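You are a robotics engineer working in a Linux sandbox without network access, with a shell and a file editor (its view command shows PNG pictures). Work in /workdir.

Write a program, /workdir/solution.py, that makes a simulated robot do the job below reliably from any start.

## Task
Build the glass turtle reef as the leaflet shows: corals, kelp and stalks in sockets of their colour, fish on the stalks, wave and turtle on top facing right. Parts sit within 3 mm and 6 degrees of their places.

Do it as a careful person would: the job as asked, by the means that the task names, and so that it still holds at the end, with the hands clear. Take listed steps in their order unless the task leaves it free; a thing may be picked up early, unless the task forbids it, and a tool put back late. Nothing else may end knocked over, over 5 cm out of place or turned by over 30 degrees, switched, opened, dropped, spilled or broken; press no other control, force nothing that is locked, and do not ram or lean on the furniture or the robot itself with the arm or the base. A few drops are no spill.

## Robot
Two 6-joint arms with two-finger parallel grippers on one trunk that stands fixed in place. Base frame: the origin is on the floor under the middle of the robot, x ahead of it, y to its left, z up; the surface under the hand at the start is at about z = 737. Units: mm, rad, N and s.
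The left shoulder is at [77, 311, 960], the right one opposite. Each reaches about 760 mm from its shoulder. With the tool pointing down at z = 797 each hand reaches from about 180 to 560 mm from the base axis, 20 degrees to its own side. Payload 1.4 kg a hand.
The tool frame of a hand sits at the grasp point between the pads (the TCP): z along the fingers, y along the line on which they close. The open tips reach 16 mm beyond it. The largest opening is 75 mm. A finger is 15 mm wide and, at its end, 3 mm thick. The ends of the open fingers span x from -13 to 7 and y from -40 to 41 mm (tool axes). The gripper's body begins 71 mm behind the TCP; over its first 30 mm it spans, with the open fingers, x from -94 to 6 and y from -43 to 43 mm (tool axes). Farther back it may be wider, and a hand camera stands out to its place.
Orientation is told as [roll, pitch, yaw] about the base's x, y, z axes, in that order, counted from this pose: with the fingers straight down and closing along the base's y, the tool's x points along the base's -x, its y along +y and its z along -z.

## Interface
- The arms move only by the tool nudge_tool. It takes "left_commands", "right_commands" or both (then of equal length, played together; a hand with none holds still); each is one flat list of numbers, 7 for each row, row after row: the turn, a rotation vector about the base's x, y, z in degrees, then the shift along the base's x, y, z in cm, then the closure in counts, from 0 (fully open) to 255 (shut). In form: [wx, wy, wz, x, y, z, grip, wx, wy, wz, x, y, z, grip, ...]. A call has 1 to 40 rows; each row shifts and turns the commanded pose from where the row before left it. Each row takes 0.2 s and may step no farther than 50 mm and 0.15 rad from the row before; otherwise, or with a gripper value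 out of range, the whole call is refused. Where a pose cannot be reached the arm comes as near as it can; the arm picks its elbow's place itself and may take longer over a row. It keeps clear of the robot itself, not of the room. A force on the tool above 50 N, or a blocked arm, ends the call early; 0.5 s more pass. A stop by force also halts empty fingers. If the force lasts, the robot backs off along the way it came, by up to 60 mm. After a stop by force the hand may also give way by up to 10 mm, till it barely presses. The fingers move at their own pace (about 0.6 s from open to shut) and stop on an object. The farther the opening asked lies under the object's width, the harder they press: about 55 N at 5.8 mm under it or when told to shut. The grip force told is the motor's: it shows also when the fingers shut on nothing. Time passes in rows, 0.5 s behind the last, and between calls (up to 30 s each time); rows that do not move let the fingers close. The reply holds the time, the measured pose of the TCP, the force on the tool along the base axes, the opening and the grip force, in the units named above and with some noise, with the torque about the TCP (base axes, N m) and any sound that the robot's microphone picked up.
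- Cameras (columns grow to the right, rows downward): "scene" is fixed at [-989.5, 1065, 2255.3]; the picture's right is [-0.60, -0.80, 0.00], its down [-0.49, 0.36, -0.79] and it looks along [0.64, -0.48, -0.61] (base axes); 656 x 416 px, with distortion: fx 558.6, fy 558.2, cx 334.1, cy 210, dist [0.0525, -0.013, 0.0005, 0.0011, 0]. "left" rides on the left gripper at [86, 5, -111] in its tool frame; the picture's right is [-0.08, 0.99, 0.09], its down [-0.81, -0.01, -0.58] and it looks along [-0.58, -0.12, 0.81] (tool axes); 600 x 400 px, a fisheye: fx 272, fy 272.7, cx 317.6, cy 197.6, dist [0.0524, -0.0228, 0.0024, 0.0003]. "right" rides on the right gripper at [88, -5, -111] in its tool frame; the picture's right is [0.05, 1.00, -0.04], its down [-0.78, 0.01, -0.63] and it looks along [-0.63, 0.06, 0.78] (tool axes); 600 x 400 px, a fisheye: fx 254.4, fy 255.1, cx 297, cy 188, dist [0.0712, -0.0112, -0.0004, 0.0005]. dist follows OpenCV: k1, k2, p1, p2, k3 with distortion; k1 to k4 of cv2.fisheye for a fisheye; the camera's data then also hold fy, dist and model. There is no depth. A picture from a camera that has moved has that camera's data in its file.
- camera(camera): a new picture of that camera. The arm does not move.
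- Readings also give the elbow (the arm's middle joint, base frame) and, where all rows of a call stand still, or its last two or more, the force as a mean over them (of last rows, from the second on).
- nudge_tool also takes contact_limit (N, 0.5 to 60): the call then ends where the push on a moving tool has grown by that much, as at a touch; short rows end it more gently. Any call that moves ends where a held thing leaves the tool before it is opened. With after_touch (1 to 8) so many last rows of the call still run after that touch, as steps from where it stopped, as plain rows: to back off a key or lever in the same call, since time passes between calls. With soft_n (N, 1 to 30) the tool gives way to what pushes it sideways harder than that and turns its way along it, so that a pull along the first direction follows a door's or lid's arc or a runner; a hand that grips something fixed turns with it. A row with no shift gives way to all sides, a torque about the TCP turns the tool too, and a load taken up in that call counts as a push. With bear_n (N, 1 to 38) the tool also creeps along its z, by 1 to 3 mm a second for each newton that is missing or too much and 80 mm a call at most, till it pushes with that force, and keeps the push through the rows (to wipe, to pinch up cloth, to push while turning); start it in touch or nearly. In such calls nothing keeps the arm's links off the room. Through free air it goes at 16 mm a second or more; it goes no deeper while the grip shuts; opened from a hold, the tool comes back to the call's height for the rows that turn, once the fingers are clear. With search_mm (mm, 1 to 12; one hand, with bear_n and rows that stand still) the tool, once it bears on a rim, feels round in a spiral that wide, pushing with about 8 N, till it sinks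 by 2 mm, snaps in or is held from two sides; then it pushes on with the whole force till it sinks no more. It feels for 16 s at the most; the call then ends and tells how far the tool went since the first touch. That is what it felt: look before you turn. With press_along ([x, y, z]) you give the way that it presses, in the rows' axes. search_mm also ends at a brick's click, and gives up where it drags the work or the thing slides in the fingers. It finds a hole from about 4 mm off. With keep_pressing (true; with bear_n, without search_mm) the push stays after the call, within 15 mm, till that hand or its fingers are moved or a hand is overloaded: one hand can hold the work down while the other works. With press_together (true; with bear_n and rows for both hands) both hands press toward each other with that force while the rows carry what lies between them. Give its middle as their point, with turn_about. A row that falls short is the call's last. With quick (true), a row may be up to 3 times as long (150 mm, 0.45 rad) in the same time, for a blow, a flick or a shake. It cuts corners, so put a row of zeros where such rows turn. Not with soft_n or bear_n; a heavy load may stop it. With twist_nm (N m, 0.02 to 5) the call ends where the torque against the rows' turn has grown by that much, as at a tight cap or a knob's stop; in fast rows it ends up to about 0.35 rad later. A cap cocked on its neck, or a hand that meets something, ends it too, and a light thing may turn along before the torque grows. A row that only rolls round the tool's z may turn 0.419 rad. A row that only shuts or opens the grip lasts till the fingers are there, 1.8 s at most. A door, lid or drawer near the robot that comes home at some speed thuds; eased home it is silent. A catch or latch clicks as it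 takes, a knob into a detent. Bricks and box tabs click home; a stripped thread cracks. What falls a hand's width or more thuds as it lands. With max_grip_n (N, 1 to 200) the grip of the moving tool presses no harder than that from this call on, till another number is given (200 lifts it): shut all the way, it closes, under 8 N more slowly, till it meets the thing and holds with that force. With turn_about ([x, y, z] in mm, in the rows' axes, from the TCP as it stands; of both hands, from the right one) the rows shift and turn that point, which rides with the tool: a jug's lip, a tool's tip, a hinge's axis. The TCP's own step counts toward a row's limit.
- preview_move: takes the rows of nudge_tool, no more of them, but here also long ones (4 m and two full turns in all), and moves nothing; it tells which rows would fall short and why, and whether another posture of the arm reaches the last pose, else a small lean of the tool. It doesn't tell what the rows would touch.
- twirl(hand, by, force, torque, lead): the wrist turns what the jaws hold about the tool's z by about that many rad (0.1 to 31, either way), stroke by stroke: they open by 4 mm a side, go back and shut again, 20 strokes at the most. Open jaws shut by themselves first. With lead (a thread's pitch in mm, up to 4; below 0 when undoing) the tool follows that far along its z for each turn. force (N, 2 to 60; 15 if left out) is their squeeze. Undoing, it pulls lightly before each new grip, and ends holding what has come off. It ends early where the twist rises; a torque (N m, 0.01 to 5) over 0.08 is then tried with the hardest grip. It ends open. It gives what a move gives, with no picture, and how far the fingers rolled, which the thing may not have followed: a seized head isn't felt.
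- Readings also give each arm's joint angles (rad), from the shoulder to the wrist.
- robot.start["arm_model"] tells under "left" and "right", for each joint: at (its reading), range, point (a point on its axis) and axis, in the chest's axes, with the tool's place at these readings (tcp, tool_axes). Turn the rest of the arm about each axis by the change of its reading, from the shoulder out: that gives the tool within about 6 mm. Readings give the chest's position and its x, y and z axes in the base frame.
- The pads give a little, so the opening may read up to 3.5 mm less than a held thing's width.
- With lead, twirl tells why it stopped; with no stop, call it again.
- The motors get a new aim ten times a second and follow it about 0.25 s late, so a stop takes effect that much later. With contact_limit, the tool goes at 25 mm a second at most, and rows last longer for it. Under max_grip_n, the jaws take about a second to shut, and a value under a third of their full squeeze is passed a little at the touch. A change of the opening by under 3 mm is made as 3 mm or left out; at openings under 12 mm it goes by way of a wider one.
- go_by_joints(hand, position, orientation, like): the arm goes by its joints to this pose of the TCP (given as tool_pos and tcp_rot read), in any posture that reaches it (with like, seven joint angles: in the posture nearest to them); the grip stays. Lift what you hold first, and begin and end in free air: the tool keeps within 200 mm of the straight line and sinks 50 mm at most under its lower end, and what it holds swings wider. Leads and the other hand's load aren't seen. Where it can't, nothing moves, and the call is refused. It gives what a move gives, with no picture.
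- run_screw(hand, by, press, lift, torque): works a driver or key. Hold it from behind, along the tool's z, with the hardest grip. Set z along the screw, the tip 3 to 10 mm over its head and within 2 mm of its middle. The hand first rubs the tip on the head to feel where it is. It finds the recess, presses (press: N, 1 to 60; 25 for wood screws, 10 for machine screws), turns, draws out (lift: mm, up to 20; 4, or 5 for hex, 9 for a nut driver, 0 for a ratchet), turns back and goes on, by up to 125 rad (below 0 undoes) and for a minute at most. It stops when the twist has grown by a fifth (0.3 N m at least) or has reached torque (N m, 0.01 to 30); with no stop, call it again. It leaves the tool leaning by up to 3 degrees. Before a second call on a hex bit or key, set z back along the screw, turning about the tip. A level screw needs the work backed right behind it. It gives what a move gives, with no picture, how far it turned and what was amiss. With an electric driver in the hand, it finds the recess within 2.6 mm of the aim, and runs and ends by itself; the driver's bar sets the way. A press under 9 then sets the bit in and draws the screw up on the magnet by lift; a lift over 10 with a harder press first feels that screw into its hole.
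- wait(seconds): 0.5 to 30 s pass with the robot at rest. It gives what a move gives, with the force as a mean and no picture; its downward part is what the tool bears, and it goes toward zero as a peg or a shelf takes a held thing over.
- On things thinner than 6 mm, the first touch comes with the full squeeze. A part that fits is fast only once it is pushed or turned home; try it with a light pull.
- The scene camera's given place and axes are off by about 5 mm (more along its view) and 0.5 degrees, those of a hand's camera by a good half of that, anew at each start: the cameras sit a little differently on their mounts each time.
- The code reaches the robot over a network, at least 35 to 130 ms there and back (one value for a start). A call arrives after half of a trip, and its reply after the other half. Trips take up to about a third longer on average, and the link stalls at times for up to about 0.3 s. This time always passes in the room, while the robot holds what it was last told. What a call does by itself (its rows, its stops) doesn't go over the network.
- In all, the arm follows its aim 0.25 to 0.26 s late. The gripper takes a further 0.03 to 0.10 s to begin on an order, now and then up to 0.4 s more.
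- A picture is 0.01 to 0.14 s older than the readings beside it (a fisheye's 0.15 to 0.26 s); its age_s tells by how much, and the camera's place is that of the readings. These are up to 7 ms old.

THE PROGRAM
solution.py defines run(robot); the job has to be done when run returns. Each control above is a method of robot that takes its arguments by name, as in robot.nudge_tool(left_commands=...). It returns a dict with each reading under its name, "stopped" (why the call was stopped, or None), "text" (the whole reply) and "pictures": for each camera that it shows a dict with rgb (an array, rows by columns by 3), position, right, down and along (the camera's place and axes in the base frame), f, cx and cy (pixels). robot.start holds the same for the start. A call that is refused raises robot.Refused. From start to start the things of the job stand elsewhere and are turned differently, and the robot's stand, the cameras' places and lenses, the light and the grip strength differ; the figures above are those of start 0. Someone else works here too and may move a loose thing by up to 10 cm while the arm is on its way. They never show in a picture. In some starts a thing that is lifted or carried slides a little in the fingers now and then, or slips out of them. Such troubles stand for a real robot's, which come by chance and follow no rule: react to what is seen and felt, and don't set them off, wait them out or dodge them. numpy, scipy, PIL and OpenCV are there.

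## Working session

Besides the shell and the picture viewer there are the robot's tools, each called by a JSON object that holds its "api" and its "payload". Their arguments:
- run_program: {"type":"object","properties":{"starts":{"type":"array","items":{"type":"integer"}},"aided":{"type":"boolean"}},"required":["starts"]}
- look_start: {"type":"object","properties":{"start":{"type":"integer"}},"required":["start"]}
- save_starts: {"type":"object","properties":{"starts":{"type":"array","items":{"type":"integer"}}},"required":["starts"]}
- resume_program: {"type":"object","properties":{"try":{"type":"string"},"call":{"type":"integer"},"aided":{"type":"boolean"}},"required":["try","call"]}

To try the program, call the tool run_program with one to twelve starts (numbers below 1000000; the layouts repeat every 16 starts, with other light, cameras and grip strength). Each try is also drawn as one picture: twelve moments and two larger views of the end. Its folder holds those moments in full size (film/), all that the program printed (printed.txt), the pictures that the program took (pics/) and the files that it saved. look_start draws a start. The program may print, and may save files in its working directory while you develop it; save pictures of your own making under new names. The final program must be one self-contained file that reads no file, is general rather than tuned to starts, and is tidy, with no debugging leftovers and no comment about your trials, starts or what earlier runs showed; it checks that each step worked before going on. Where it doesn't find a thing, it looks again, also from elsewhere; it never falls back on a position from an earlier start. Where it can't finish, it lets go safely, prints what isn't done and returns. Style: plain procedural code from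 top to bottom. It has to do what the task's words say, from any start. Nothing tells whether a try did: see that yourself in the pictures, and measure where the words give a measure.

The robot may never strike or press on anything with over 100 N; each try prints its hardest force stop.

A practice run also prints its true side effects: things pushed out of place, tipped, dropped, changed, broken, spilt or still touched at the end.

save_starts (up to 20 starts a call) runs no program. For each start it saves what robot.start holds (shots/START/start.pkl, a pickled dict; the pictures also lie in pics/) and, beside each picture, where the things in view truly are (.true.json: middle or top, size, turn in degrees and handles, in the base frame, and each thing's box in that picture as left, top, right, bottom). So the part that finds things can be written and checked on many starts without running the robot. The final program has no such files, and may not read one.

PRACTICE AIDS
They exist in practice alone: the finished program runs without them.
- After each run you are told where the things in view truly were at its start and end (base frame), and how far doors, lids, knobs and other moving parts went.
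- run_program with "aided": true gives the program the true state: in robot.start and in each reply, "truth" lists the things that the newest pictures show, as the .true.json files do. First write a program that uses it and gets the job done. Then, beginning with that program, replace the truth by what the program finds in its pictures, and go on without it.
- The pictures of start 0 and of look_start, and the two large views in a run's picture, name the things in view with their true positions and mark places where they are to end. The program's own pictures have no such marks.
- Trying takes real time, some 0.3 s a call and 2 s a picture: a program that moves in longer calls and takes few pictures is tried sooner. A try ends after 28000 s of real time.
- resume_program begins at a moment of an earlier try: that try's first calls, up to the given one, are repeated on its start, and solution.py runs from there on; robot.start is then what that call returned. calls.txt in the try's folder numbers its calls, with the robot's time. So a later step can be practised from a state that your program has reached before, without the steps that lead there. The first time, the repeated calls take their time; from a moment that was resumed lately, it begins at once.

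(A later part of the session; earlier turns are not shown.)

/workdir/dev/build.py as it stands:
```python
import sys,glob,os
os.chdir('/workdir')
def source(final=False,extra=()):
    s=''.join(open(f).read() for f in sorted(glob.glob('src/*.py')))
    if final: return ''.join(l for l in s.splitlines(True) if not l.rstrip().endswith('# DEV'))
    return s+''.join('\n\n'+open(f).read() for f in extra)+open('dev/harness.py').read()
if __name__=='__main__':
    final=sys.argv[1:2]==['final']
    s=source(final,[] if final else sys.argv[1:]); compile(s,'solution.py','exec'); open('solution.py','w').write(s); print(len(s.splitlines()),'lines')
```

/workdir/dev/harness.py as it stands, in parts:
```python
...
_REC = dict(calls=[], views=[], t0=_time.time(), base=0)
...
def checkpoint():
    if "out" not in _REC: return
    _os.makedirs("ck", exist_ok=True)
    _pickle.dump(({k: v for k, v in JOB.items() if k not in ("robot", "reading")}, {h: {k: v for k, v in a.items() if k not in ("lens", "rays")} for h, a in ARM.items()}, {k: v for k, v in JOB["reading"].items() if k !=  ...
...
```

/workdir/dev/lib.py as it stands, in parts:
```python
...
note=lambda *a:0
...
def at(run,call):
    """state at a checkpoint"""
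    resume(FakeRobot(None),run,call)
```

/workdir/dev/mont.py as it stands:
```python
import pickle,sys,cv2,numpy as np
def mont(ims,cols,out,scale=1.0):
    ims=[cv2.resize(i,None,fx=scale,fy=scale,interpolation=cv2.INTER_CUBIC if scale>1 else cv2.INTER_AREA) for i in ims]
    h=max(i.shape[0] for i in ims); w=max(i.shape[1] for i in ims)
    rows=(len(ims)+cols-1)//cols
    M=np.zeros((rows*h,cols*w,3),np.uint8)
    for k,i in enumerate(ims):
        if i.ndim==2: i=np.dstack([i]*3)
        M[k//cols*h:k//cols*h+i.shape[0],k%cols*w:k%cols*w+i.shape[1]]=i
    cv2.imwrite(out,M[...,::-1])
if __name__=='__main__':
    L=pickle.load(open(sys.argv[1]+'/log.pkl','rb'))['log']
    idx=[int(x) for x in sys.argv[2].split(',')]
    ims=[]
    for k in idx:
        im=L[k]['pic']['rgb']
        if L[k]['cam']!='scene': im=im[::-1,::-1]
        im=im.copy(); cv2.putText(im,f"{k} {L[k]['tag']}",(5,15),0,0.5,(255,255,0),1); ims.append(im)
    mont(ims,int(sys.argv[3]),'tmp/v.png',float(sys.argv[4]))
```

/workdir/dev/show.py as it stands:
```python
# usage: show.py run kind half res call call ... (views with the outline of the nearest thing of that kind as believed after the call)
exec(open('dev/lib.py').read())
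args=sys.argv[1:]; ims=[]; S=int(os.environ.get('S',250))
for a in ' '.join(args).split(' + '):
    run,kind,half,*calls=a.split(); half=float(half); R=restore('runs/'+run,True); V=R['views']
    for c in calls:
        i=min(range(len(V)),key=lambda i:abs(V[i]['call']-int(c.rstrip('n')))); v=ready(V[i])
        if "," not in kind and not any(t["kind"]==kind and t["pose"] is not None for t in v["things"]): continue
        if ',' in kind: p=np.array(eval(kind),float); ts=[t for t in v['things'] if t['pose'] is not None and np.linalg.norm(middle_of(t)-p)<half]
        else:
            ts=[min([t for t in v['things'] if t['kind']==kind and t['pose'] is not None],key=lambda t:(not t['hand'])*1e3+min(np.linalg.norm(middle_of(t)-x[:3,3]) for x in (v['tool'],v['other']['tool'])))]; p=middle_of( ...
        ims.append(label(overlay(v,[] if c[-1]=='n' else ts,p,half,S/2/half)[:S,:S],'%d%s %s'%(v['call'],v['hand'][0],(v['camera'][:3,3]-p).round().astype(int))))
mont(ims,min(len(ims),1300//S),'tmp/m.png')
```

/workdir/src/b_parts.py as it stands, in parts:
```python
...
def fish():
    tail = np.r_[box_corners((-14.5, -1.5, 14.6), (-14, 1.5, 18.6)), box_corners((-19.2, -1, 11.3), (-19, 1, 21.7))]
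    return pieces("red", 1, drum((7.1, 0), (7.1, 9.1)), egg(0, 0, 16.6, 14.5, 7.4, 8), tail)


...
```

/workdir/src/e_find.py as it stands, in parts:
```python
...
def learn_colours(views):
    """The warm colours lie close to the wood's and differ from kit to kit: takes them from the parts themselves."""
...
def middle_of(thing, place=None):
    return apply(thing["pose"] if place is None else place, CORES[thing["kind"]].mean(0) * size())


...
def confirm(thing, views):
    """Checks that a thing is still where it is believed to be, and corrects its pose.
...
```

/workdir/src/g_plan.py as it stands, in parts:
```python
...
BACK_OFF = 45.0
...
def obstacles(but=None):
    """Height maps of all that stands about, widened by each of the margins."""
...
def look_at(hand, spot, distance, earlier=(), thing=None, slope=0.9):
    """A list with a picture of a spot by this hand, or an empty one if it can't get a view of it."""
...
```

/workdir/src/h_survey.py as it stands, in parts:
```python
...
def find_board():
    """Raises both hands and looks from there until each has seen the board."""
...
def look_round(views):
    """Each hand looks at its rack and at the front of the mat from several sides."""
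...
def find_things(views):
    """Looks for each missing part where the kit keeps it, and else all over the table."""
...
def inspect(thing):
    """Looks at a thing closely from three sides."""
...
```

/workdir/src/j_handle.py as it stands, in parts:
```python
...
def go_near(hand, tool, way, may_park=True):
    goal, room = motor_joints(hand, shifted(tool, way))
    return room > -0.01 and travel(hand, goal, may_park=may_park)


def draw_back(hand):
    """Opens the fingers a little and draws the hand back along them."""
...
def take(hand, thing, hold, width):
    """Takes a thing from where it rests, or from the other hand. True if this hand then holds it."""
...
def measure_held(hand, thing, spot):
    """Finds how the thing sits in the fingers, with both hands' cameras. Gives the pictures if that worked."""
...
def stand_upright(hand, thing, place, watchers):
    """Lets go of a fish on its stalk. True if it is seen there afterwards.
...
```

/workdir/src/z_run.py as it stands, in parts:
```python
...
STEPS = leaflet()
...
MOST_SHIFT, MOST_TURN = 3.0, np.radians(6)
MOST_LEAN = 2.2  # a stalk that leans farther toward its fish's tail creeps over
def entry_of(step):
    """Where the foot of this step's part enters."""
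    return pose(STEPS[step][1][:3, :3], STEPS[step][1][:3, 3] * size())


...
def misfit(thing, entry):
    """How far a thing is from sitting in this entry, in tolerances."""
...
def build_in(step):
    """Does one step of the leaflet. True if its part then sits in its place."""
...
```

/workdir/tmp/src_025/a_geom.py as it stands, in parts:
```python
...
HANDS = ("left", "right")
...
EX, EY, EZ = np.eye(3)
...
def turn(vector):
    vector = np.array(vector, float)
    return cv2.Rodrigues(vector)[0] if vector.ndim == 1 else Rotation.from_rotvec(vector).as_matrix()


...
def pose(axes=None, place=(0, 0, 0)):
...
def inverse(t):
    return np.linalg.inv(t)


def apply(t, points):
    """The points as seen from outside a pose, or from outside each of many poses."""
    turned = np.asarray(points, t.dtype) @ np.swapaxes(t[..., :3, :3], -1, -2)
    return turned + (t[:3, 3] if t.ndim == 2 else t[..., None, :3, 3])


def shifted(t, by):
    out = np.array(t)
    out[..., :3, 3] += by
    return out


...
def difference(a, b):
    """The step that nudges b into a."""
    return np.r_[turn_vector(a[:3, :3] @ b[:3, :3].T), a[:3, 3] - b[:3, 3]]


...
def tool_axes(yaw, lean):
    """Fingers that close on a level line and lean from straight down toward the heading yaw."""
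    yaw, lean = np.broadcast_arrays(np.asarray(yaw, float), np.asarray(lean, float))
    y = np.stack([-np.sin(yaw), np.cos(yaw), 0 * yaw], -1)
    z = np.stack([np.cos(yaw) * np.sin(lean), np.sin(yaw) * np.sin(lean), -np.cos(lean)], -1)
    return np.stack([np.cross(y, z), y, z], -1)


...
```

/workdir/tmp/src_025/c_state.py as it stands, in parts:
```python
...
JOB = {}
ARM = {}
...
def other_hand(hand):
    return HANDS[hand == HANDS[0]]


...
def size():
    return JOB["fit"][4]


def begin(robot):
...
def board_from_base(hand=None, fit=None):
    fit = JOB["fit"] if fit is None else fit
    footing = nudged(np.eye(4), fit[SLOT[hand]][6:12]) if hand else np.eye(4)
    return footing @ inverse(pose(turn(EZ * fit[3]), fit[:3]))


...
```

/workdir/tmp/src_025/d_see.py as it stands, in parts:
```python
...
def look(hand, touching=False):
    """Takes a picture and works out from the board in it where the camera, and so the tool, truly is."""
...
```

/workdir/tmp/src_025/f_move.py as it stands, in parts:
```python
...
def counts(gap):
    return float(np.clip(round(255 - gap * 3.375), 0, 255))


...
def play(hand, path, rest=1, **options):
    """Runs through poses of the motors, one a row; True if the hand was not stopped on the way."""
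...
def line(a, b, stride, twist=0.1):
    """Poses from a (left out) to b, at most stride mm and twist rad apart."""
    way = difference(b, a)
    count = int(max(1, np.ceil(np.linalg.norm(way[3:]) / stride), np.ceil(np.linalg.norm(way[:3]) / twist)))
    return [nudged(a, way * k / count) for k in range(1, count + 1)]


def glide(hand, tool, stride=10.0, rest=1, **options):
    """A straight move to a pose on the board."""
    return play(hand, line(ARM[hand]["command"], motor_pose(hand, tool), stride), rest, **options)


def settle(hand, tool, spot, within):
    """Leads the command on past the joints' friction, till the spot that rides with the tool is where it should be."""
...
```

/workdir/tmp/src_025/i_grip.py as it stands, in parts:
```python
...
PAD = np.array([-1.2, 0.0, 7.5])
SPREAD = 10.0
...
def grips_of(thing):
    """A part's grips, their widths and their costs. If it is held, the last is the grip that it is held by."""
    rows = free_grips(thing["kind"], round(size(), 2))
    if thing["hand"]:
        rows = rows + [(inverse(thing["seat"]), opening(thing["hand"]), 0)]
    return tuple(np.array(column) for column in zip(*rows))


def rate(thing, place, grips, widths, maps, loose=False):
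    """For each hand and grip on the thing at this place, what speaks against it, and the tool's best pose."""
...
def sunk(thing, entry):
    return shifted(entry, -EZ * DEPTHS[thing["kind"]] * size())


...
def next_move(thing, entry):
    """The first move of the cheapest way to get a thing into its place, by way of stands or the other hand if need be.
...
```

View /workdir/tmp/m.png

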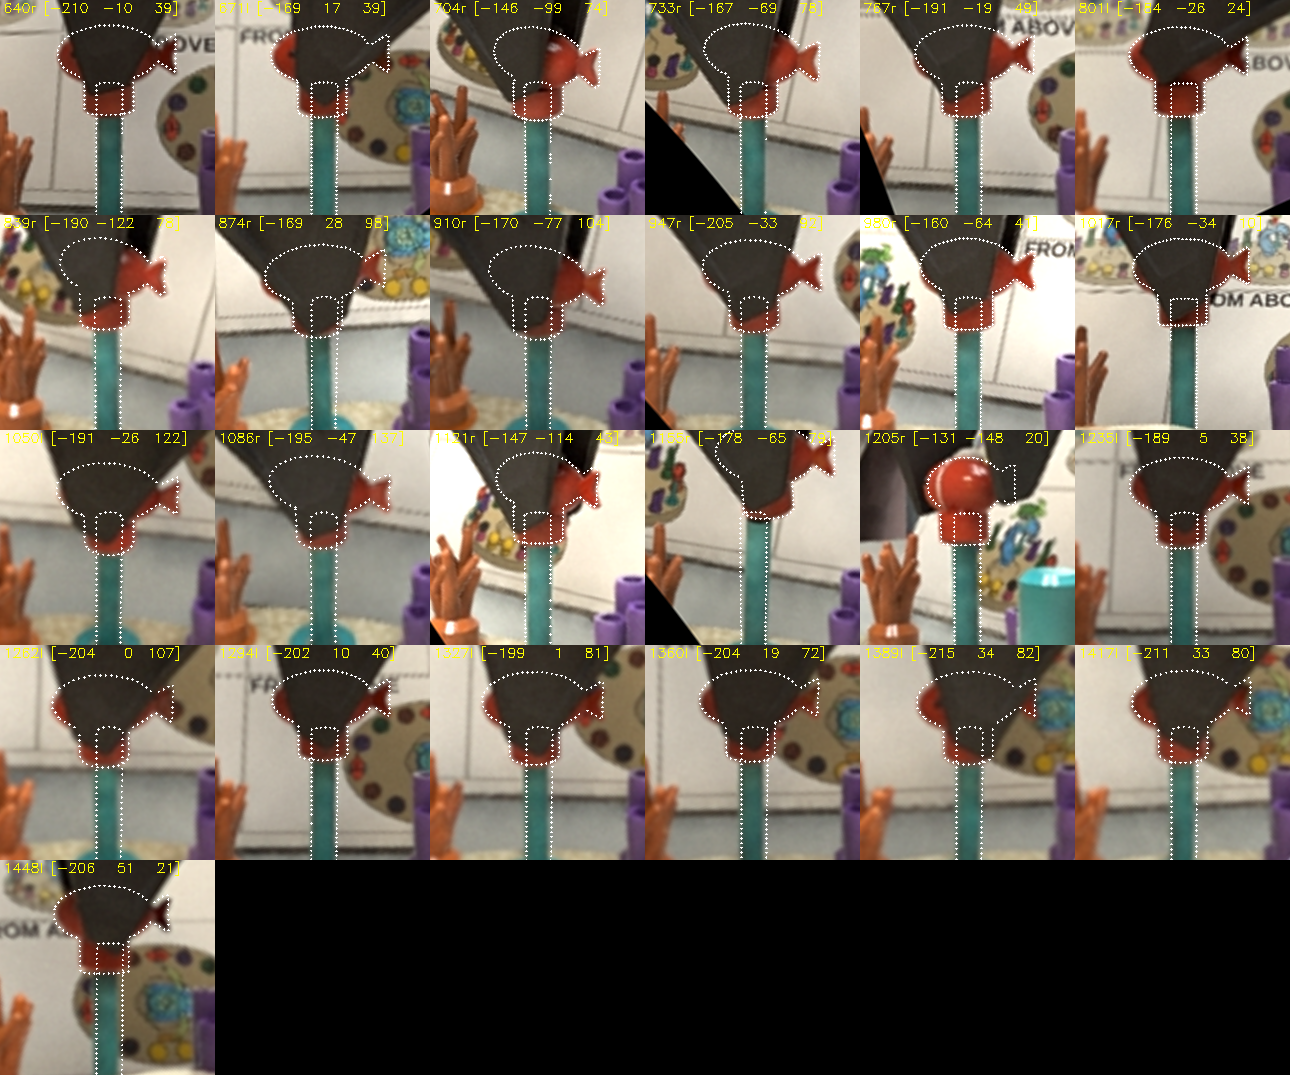

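```bash
cd /workdir && export OMP_NUM_THREADS=1
cat > tmp/t.py <<'E'
exec(open('dev/lib.py').read())
for d in sorted(glob.glob('runs/027_*'))+['runs/025_start161','runs/025_start162','runs/025_start163','runs/025_start167']:
    run=d[5:]; cks=sorted(int(os.path.basename(f)[:-4]) for f in glob.glob(d+'/ck/*'))
    at(run,cks[-1]); out=[]
    JOB['failures']=[]
    for h in HANDS: ARM[h]['held']=None
    for n in (18,20):
        JOB['things']=[dict(kind=k,hand=None,goal=s) for s,(k,e) in enumerate(STEPS)][:n]
        for t in JOB['things']: t['pose']=sunk(t,entry_of(t['goal']))
        for s in (15,16,17):
            t=JOB['things'][s]; g,w,own=grips_of(t); m=obstacles(t); o=[]
            for sel,wd in ((w>30,w+4),(w<30,w)):
                c=np.max([rate(t,t['pose']@pose(None,(x,0,0)),g[sel],wd[sel],m)[0] for x in ((-5,12) if wd[sel][0]>30 else (0,))],0)
                h,k=np.unravel_index(c.argmin(),c.shape); o.append('%4.1f%s%2.0f'%(c.min(),'lr'[h],np.degrees(np.arccos(-g[sel][k][2,2]))))
            out.append(o[0]+'/'+o[1][:4])
    print(run[-3:],int(run[-3:])%16,*out,sep=' | ')
E
python3 tmp/t.py
```

```text
172 | 12 |  0.4l30/ 0.4 |  0.4l60/ 0.4 |  0.4l45/ 0.4 |  infl180/ inf |  0.4l60/ 0.4 |  infl180/ 0.4
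173 | 13 |  0.4l15/ 0.4 |  0.4l60/ 0.4 |  0.4l15/ 0.4 |  infl180/ inf |  0.4l60/ 0.4 |  0.4r60/ 0.4
174 | 14 |  0.4l30/ 0.4 |  0.4l 0/ 0.4 |  0.4l45/ 0.4 |  infl180/ inf |  0.4l30/ 0.4 |  0.4r60/ 0.4
175 | 15 |  0.4l30/ 0.4 |  0.4l60/ 0.4 |  0.4l30/ 0.4 |  infl180/ inf |  0.4l60/ 0.4 |  0.4r60/ 0.4
176 | 0 |  0.4l30/ 0.4 |  0.4l15/ 0.4 |  0.4l45/ 0.4 |  infl180/ inf |  0.4l30/ 0.4 |  infl180/ 0.4
180 | 4 |  0.4l15/ 0.4 |  0.4l45/ 0.4 |  0.4l30/ 0.4 |  infl180/ inf |  0.4l45/ 0.4 |  0.4r60/ 0.4
181 | 5 |  0.4r15/ 0.4 |  0.4l30/ 0.4 |  0.4r60/ 0.4 |  infl180/ inf |  0.4l30/ 0.4 |  0.4r60/ 0.4
182 | 6 |  0.4l45/ 0.4 |  0.4l15/ 0.4 |  0.4r60/ 0.4 |  3.5r 0/ inf |  0.4l30/ 0.4 |  0.4r60/ 0.4
184 | 8 |  0.4r45/ 0.4 |  0.4r45/ 0.4 |  0.4r60/ 0.4 |  infl180/ inf |  infl180/ 0.4 |  0.4r60/ 0.4
185 | 9 |  0.4l15/ 0.4 |  0.4l60/ 0.4 |  0.4l15/ 0.4 |  infl180/ inf |  0.4l60/ 0.4 |  0.4r30/ 0.4
186 | 10 |  3.2l45/ inf |  0.4l60/ 0.4 |  0.4r60/ 0.4 |  infl180/ inf |  0.4l60/ 0.4 |  0.4r60/ 0.4
187 | 11 |  0.4l30/ 0.4 |  0.4l 0/ 0.4 |  0.4l30/ 0.4 |  infl180/ inf |  0.4l30/ 0.4 |  0.4r60/ 0.4
161 | 1 |  0.4l30/ 0.4 |  0.4l60/ 0.4 |  0.4l30/ 0.4 |  infl180/ inf |  0.4l60/ 0.4 |  0.4r30/ 0.4
162 | 2 |  0.4l30/ 0.4 |  0.4l 0/ 0.4 |  0.4l30/ 0.4 |  infl180/ inf |  0.4l30/ 0.4 |  0.4r60/ 0.4
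163 | 3 |  0.4l30/ 0.4 |  0.4l60/ 0.4 |  0.4l30/ 0.4 |  infl180/ inf |  0.4l60/ 0.4 |  0.4r30/ 0.4
167 | 7 |  0.4l45/ 0.4 |  0.4l30/ 0.4 |  0.4r60/ 0.4 |  infl180/ inf |  0.4l30/ 0.4 |  0.4r60/ 0.4
```

```bash
cd /workdir && export OMP_NUM_THREADS=1 && L=$(awk -F'[][]' '$2>=1452 && $2<=1700' runs/027_start173/notes.txt | grep -E "look" | awk -F'[][]' '{printf "%s ",$2}'); echo $L; S=144 python3 dev/show.py 027_start173 69.3,0.8,55 40 $(echo $L | tr ' ' '\n' | sed 's/$/n/' | head -54)
```

```text
1455 1456 1462 1474 1477 1501 1502 1509 1510 1515 1525 1528 1537 1538 1541 1542 1546 1556 1559 1581 1582 1588 1589 1594 1601 1604 1613 1614 1617 1618 1621 1624 1628 1633 1654 1658 1661 1664 1670 1673 1676 1679 1684 1688 1691 1694 1697 1700
```

View /workdir/tmp/m.png

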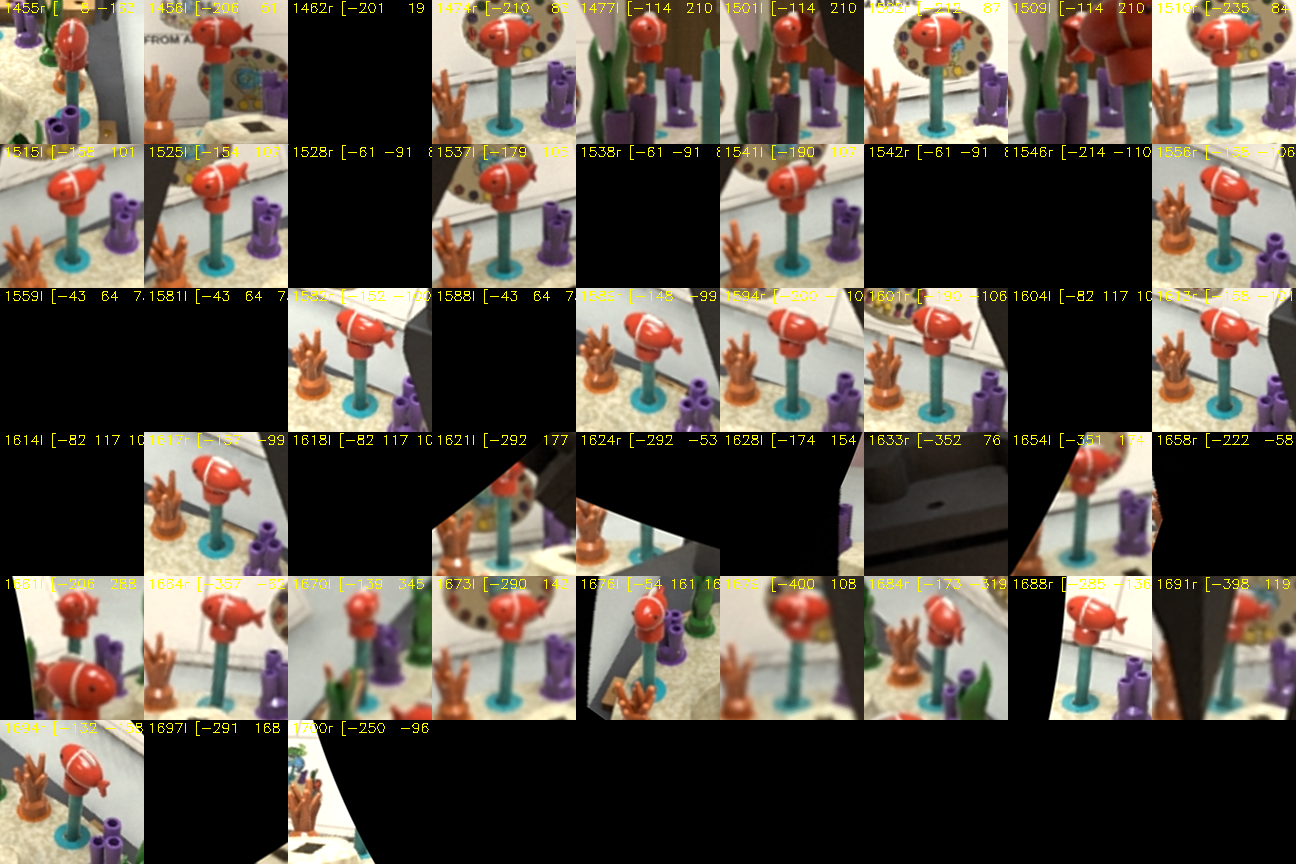

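```bash
cd /workdir && export OMP_NUM_THREADS=1 && grep -n -A4 -E "^def (tool_axes|swung|nudged|shifted|difference|turn)\b|^DOWN" src/a_geom.py | head -60; cat > dev/x_push.py <<'E'
_LIMIT=3000
import json as _json
_R=np.random.default_rng(int(__import__('time').time()*1000)%100000)
TAIL = np.array([-19.1, 0.0, 13.5])
def pushes():
    leans = [(a, 0, 0) for a in range(-75, 76, 15)] + [(0, -a, 0) for a in range(15, 76, 15)]
    axes = np.array([turn(np.radians(lean)) @ tool_axes(k * np.pi / 2, 0) for lean in leans for k in range(4)])
    axes = axes[axes[:, 0, 0] > -0.1]
    tips = (PAD[0], 0, 14.3) + np.sign(axes[:, 0].round(2)) * (6.9, 3.5, 0) - 6 * abs(axes[:, 1, 2:]) * EZ
    return pose(axes, TAIL * size() - (axes @ tips[..., None])[..., 0])
def rel(thing,place):
    return None if thing['pose'] is None else np.round(difference(inverse(place)@thing['pose'],np.eye(4))*[57.3,57.3,57.3,1,1,1],2).tolist()
def push(fish, place, v):
    holds, maps = pushes(), obstacles(fish)
    costs = np.max([rate(fish, place @ pose(None, way), holds, np.full(len(holds), -SPREAD), maps)[0] for way in ((-12, 0, -4), (8, 0, 3))], 0)
    if not np.isfinite(costs.min()): return
    h, k = np.unravel_index((costs + _R.uniform(0, 1.5, costs.shape)).argmin(), costs.shape)
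    hand, hold = HANDS[h], holds[k]
    v.update(kind='push', hand=hand, z=hold[:3,2].round(2).tolist(), y=hold[:3,1].round(2).tolist(), fwd=float(_R.choice([6,8.5])), rise=float(_R.choice([1.5,4])), stride=float(_R.choice([.5,1.5])), endz=float(_R.choice([-3,1])))
    def at(*way): return place @ pose(None, way) @ hold
    def tail(*way): return apply(place, TAIL*size()+way)
    ARM[hand]["grip"] = counts(0.3)
    tool = at(-12,0,-3)
    if not go_near(hand, tool, -BACK_OFF * tool[:3, 2]): return
    views=[look(hand)]
    if not confirm(fish,views): return
    side = apply(inverse(place) @ fish["pose"], TAIL*size())[1]
    glide(hand, at(-12,side,-3), 6); settle(hand, at(-12,side,-3), tail(-12,side,-3), 1.0)
    views += look_at(other_hand(hand), middle_of(fish), 120, views, fish, 0.5)
    v['call']=len(_REC['calls'])
    glide(hand, at(v['fwd'],0,v['rise']), 2); v['miss']=float(settle(hand, at(v['fwd'],0,v['rise']), tail(v['fwd'],0,v['rise']), 1.0))
    v['F']=JOB['reading'][hand+'_wrist_force']
    if _R.random()<.3: look(views[-1]['hand'])
    c=ARM[hand]['command']; way=place[:3,:3]@(-v['fwd']-8,0,v['endz']-v['rise'])
    play(hand,line(c,shifted(c,way@board_from_base(hand)[:3,:3]),v['stride']),0)
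    draw_back(hand)
    confirm(fish,[look(x['hand']) for x in views])
    return True
def run(robot):
    begin(robot)
    views = look_round(find_board())
    learn_colours(views)
    find_things(views)
    for step in (10,11,12): build_in(step)
    g=globals(); old=MOST_SHIFT,MOST_TURN,MOST_LEAN
    g.update(MOST_SHIFT=9,MOST_TURN=.35,MOST_LEAN=9)
    for step in (15,16,17): build_in(step)
    g.update(MOST_SHIFT=old[0],MOST_TURN=old[1],MOST_LEAN=old[2])
    fishes={t['goal']:t for t in JOB['things'] if t['goal'] in (15,16,17)}
    for _ in range(40):
        for step,t in fishes.items():
            JOB['step']=step; entry=entry_of(step); JOB['failures'].clear(); place=sunk(t,entry)
            for k in range(6):
                if misfit(t,entry)>4: break
                r=rel(t,place); v=dict(step=step,before=r,time=JOB['reading']['time_s'])
                note('PLAN',step,'fish'); checkpoint()
                if abs(r[2])<9 and (r[1]<-4 or r[3]<-1.3) and _R.random()<.75:
                    if not push(t,place,v): continue
                else:
                    cost,move=next_move(t,entry)
                    if not move: break
                    h=move['hand']
                    if not take(h,t,move["grip"],move["width"]):
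                        if t['pose'] is not None: JOB['failures'].append((h,t['pose']@move['grip'])); inspect(t)
                        continue
                    if r[1]<-4:
                        v.update(kind='old',width=move['width']); vs=measure_held(h,t,middle_of(t)); stand_upright(h,t,place,sorted({x['hand'] for x in vs}) or [h])
                    else:
                        v.update(kind='tip'); aim=place@pose(turn(-EY*.17),(-3,0,.5))
                        glide(h,aim@inverse(t['seat']),2); settle(h,aim@inverse(t['seat']),aim[:3,3],1); draw_back(h)
                        if t['pose'] is not None:
                            vs=[look(h)]; confirm(t,vs+look_at(other_hand(h), middle_of(t), 120, vs, t, 0.5))
                v['end']=rel(t,place); note('EXP',_json.dumps(v))
E
python3 dev/build.py dev/x_push.py && cat > tmp/t.py <<'E'
exec(open('dev/lib.py').read())
s=open('dev/x_push.py').read(); exec(s[:s.index('def rel')])
print(len(pushes())); print(pushes()[[15,16,17,36,37,38],:3].round(1))
for d in sorted(glob.glob('runs/027_*'))+['runs/025_start161','runs/025_start162','runs/025_start163','runs/025_start167']:
    run=d[5:]; cks=sorted(int(os.path.basename(f)[:-4]) for f in glob.glob(d+'/ck/*'))
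    at(run,cks[-1]); out=[]
    JOB['failures']=[]
    for h in HANDS: ARM[h]['held']=None
    for n in (18,20):
        JOB['things']=[dict(kind=k,hand=None,goal=s) for s,(k,e) in enumerate(STEPS)][:n]
        for t in JOB['things']: t['pose']=sunk(t,entry_of(t['goal']))
        for s in (15,16,17):
            t=JOB['things'][s]; g=pushes(); m=obstacles(t)
            c=np.max([rate(t,t['pose']@pose(None,x),g,np.full(len(g),-SPREAD),m)[0] for x in ((-12,0,-4),(8,0,3))],0)
            h,k=np.unravel_index(c.argmin(),c.shape); out.append('%4.1f%s n%2d'%(c.min(),'lr'[h],(c<3).sum()))
    print(run[-3:],int(run[-3:])%16,*out,sep=' | ')
E
python3 tmp/t.py
```

```text
15:DOWN = np.diag([-1.0, 1.0, -1.0])
16-EX, EY, EZ = np.eye(3)
17-
18-
19-def unit(v):
--
23:def turn(vector):
24-    vector = np.array(vector, float)
25-    return cv2.Rodrigues(vector)[0] if vector.ndim == 1 else Rotation.from_rotvec(vector).as_matrix()
26-
27-
--
52:def shifted(t, by):
53-    out = np.array(t)
54-    out[..., :3, 3] += by
55-    return out
56-
--
58:def nudged(t, step):
59-    """The pose turned about its own origin by step[:3] and shifted by step[3:], both in outer axes."""
60-    return pose(turn(step[..., :3]) @ t[..., :3, :3], t[..., :3, 3] + step[..., 3:6])
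61-
62-
63:def swung(pivot, vector):
64-    """The turn about a point."""
65-    return pose(turn(vector), pivot) @ pose(None, -pivot)
66-
67-
68:def difference(a, b):
69-    """The step that nudges b into a."""
70-    return np.r_[turn_vector(a[:3, :3] @ b[:3, :3].T), a[:3, 3] - b[:3, 3]]
71-
72-
--
77:def tool_axes(yaw, lean):
78-    """Fingers that close on a level line and lean from straight down toward the heading yaw."""
79-    yaw, lean = np.broadcast_arrays(np.asarray(yaw, float), np.asarray(lean, float))
80-    y = np.stack([-np.sin(yaw), np.cos(yaw), 0 * yaw], -1)
81-    z = np.stack([np.cos(yaw) * np.sin(lean), np.sin(yaw) * np.sin(lean), -np.cos(lean)], -1)
2221 linesTraceback (most recent call last):
  File "/workdir/tmp/t.py", line 3, in <module>
    print(len(pushes())); print(pushes()[[15,16,17,36,37,38],:3].round(1))
              ~~~~~~^^
  File "<string>", line 10, in pushes
  File "<string>", line 394, in size
KeyError: 'fit'
```

```bash
cd /workdir && export OMP_NUM_THREADS=1 && sed -i 's/^print(len(pushes()));.*$/JOB["fit"]=np.ones(9); print(len(pushes())); [print(p[:3,2],p[:3,1],apply(p,np.array([-1.2,0,14.3]))) for p in pushes()[[3,4,5,15,16,17,36,37,38]]]/' tmp/t.py && python3 tmp/t.py
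```

```text
48
[ 0.   -0.87 -0.5 ] [-1.  0. -0.] [-22.6  -4.5  10.9]
[ 0.   -0.87 -0.5 ] [-0.   -0.5   0.87] [-26.   -4.5  10.9]
[ 0.   -0.87 -0.5 ] [ 1. -0.  0.] [-22.6  -4.5  10.9]
[ 0.  0. -1.] [-1.  0.  0.] [-22.6   0.   13.5]
[ 0.  0. -1.] [-0. -1.  0.] [-26.    0.   13.5]
[ 0.  0. -1.] [ 1. -0.  0.] [-22.6   0.   13.5]
[ 0.5   0.   -0.87] [-0.87  0.   -0.5 ] [-22.13   0.    11.75]
[ 0.5   0.   -0.87] [-0. -1. -0.] [-25.08   0.    10.05]
[ 0.5   0.   -0.87] [ 0.87 -0.    0.5 ] [-22.13   0.    11.75]
172 | 12 |  0.4l n 4 |  0.0l n12 |  0.4l n15 |  infl n 0 |  0.0l n11 |  0.5l n12
173 | 13 |  0.0l n10 |  0.0l n16 |  0.0r n19 |  2.3r n 2 |  0.0l n11 |  0.1r n14
174 | 14 |  0.0r n10 |  0.0l n16 |  0.0r n17 |  0.4r n 4 |  0.1l n 9 |  0.0r n11
175 | 15 |  0.4l n 4 |  0.0l n 9 |  0.0l n17 |  infl n 0 |  0.0l n 7 |  0.1l n12
176 | 0 |  0.4l n 3 |  0.0l n11 |  0.0r n17 |  infl n 0 |  0.4l n11 |  0.0r n13
180 | 4 |  0.1l n 6 |  0.0l n11 |  0.0l n18 |  infl n 0 |  0.0l n 9 |  0.1l n13
181 | 5 |  0.0r n 7 |  0.0r n 9 |  0.0r n14 |  0.5r n 3 |  0.4l n 4 |  0.0r n10
182 | 6 |  0.0r n 9 |  0.0r n13 |  0.0r n15 |  0.4r n 3 |  0.4l n 8 |  0.0r n 9
184 | 8 |  0.4r n 3 |  infl n 0 |  0.0r n16 |  1.8r n 1 |  infl n 0 |  0.0r n13
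185 | 9 |  0.0l n 7 |  0.0l n15 |  0.0r n16 |  infl n 0 |  0.0l n11 |  0.1l n12
186 | 10 |  0.4r n 1 |  3.0l n 0 |  0.0r n17 |  infl n 0 |  3.0l n 0 |  0.0r n15
187 | 11 |  0.0r n 7 |  0.0l n14 |  0.0r n18 |  3.2r n 0 |  0.1l n10 |  0.2r n12
161 | 1 |  0.4l n 8 |  0.0l n13 |  0.0r n18 |  infl n 0 |  0.0l n12 |  0.0l n13
162 | 2 |  0.4l n 9 |  0.0l n15 |  0.0r n20 |  0.5r n 2 |  0.1l n11 |  0.0r n14
163 | 3 |  0.4l n 5 |  0.0l n12 |  0.0r n16 |  infl n 0 |  0.0l n11 |  0.1l n11
167 | 7 |  0.0r n 7 |  0.0r n10 |  0.0r n17 |  0.4r n 3 |  0.4l n 5 |  0.0r n11
```

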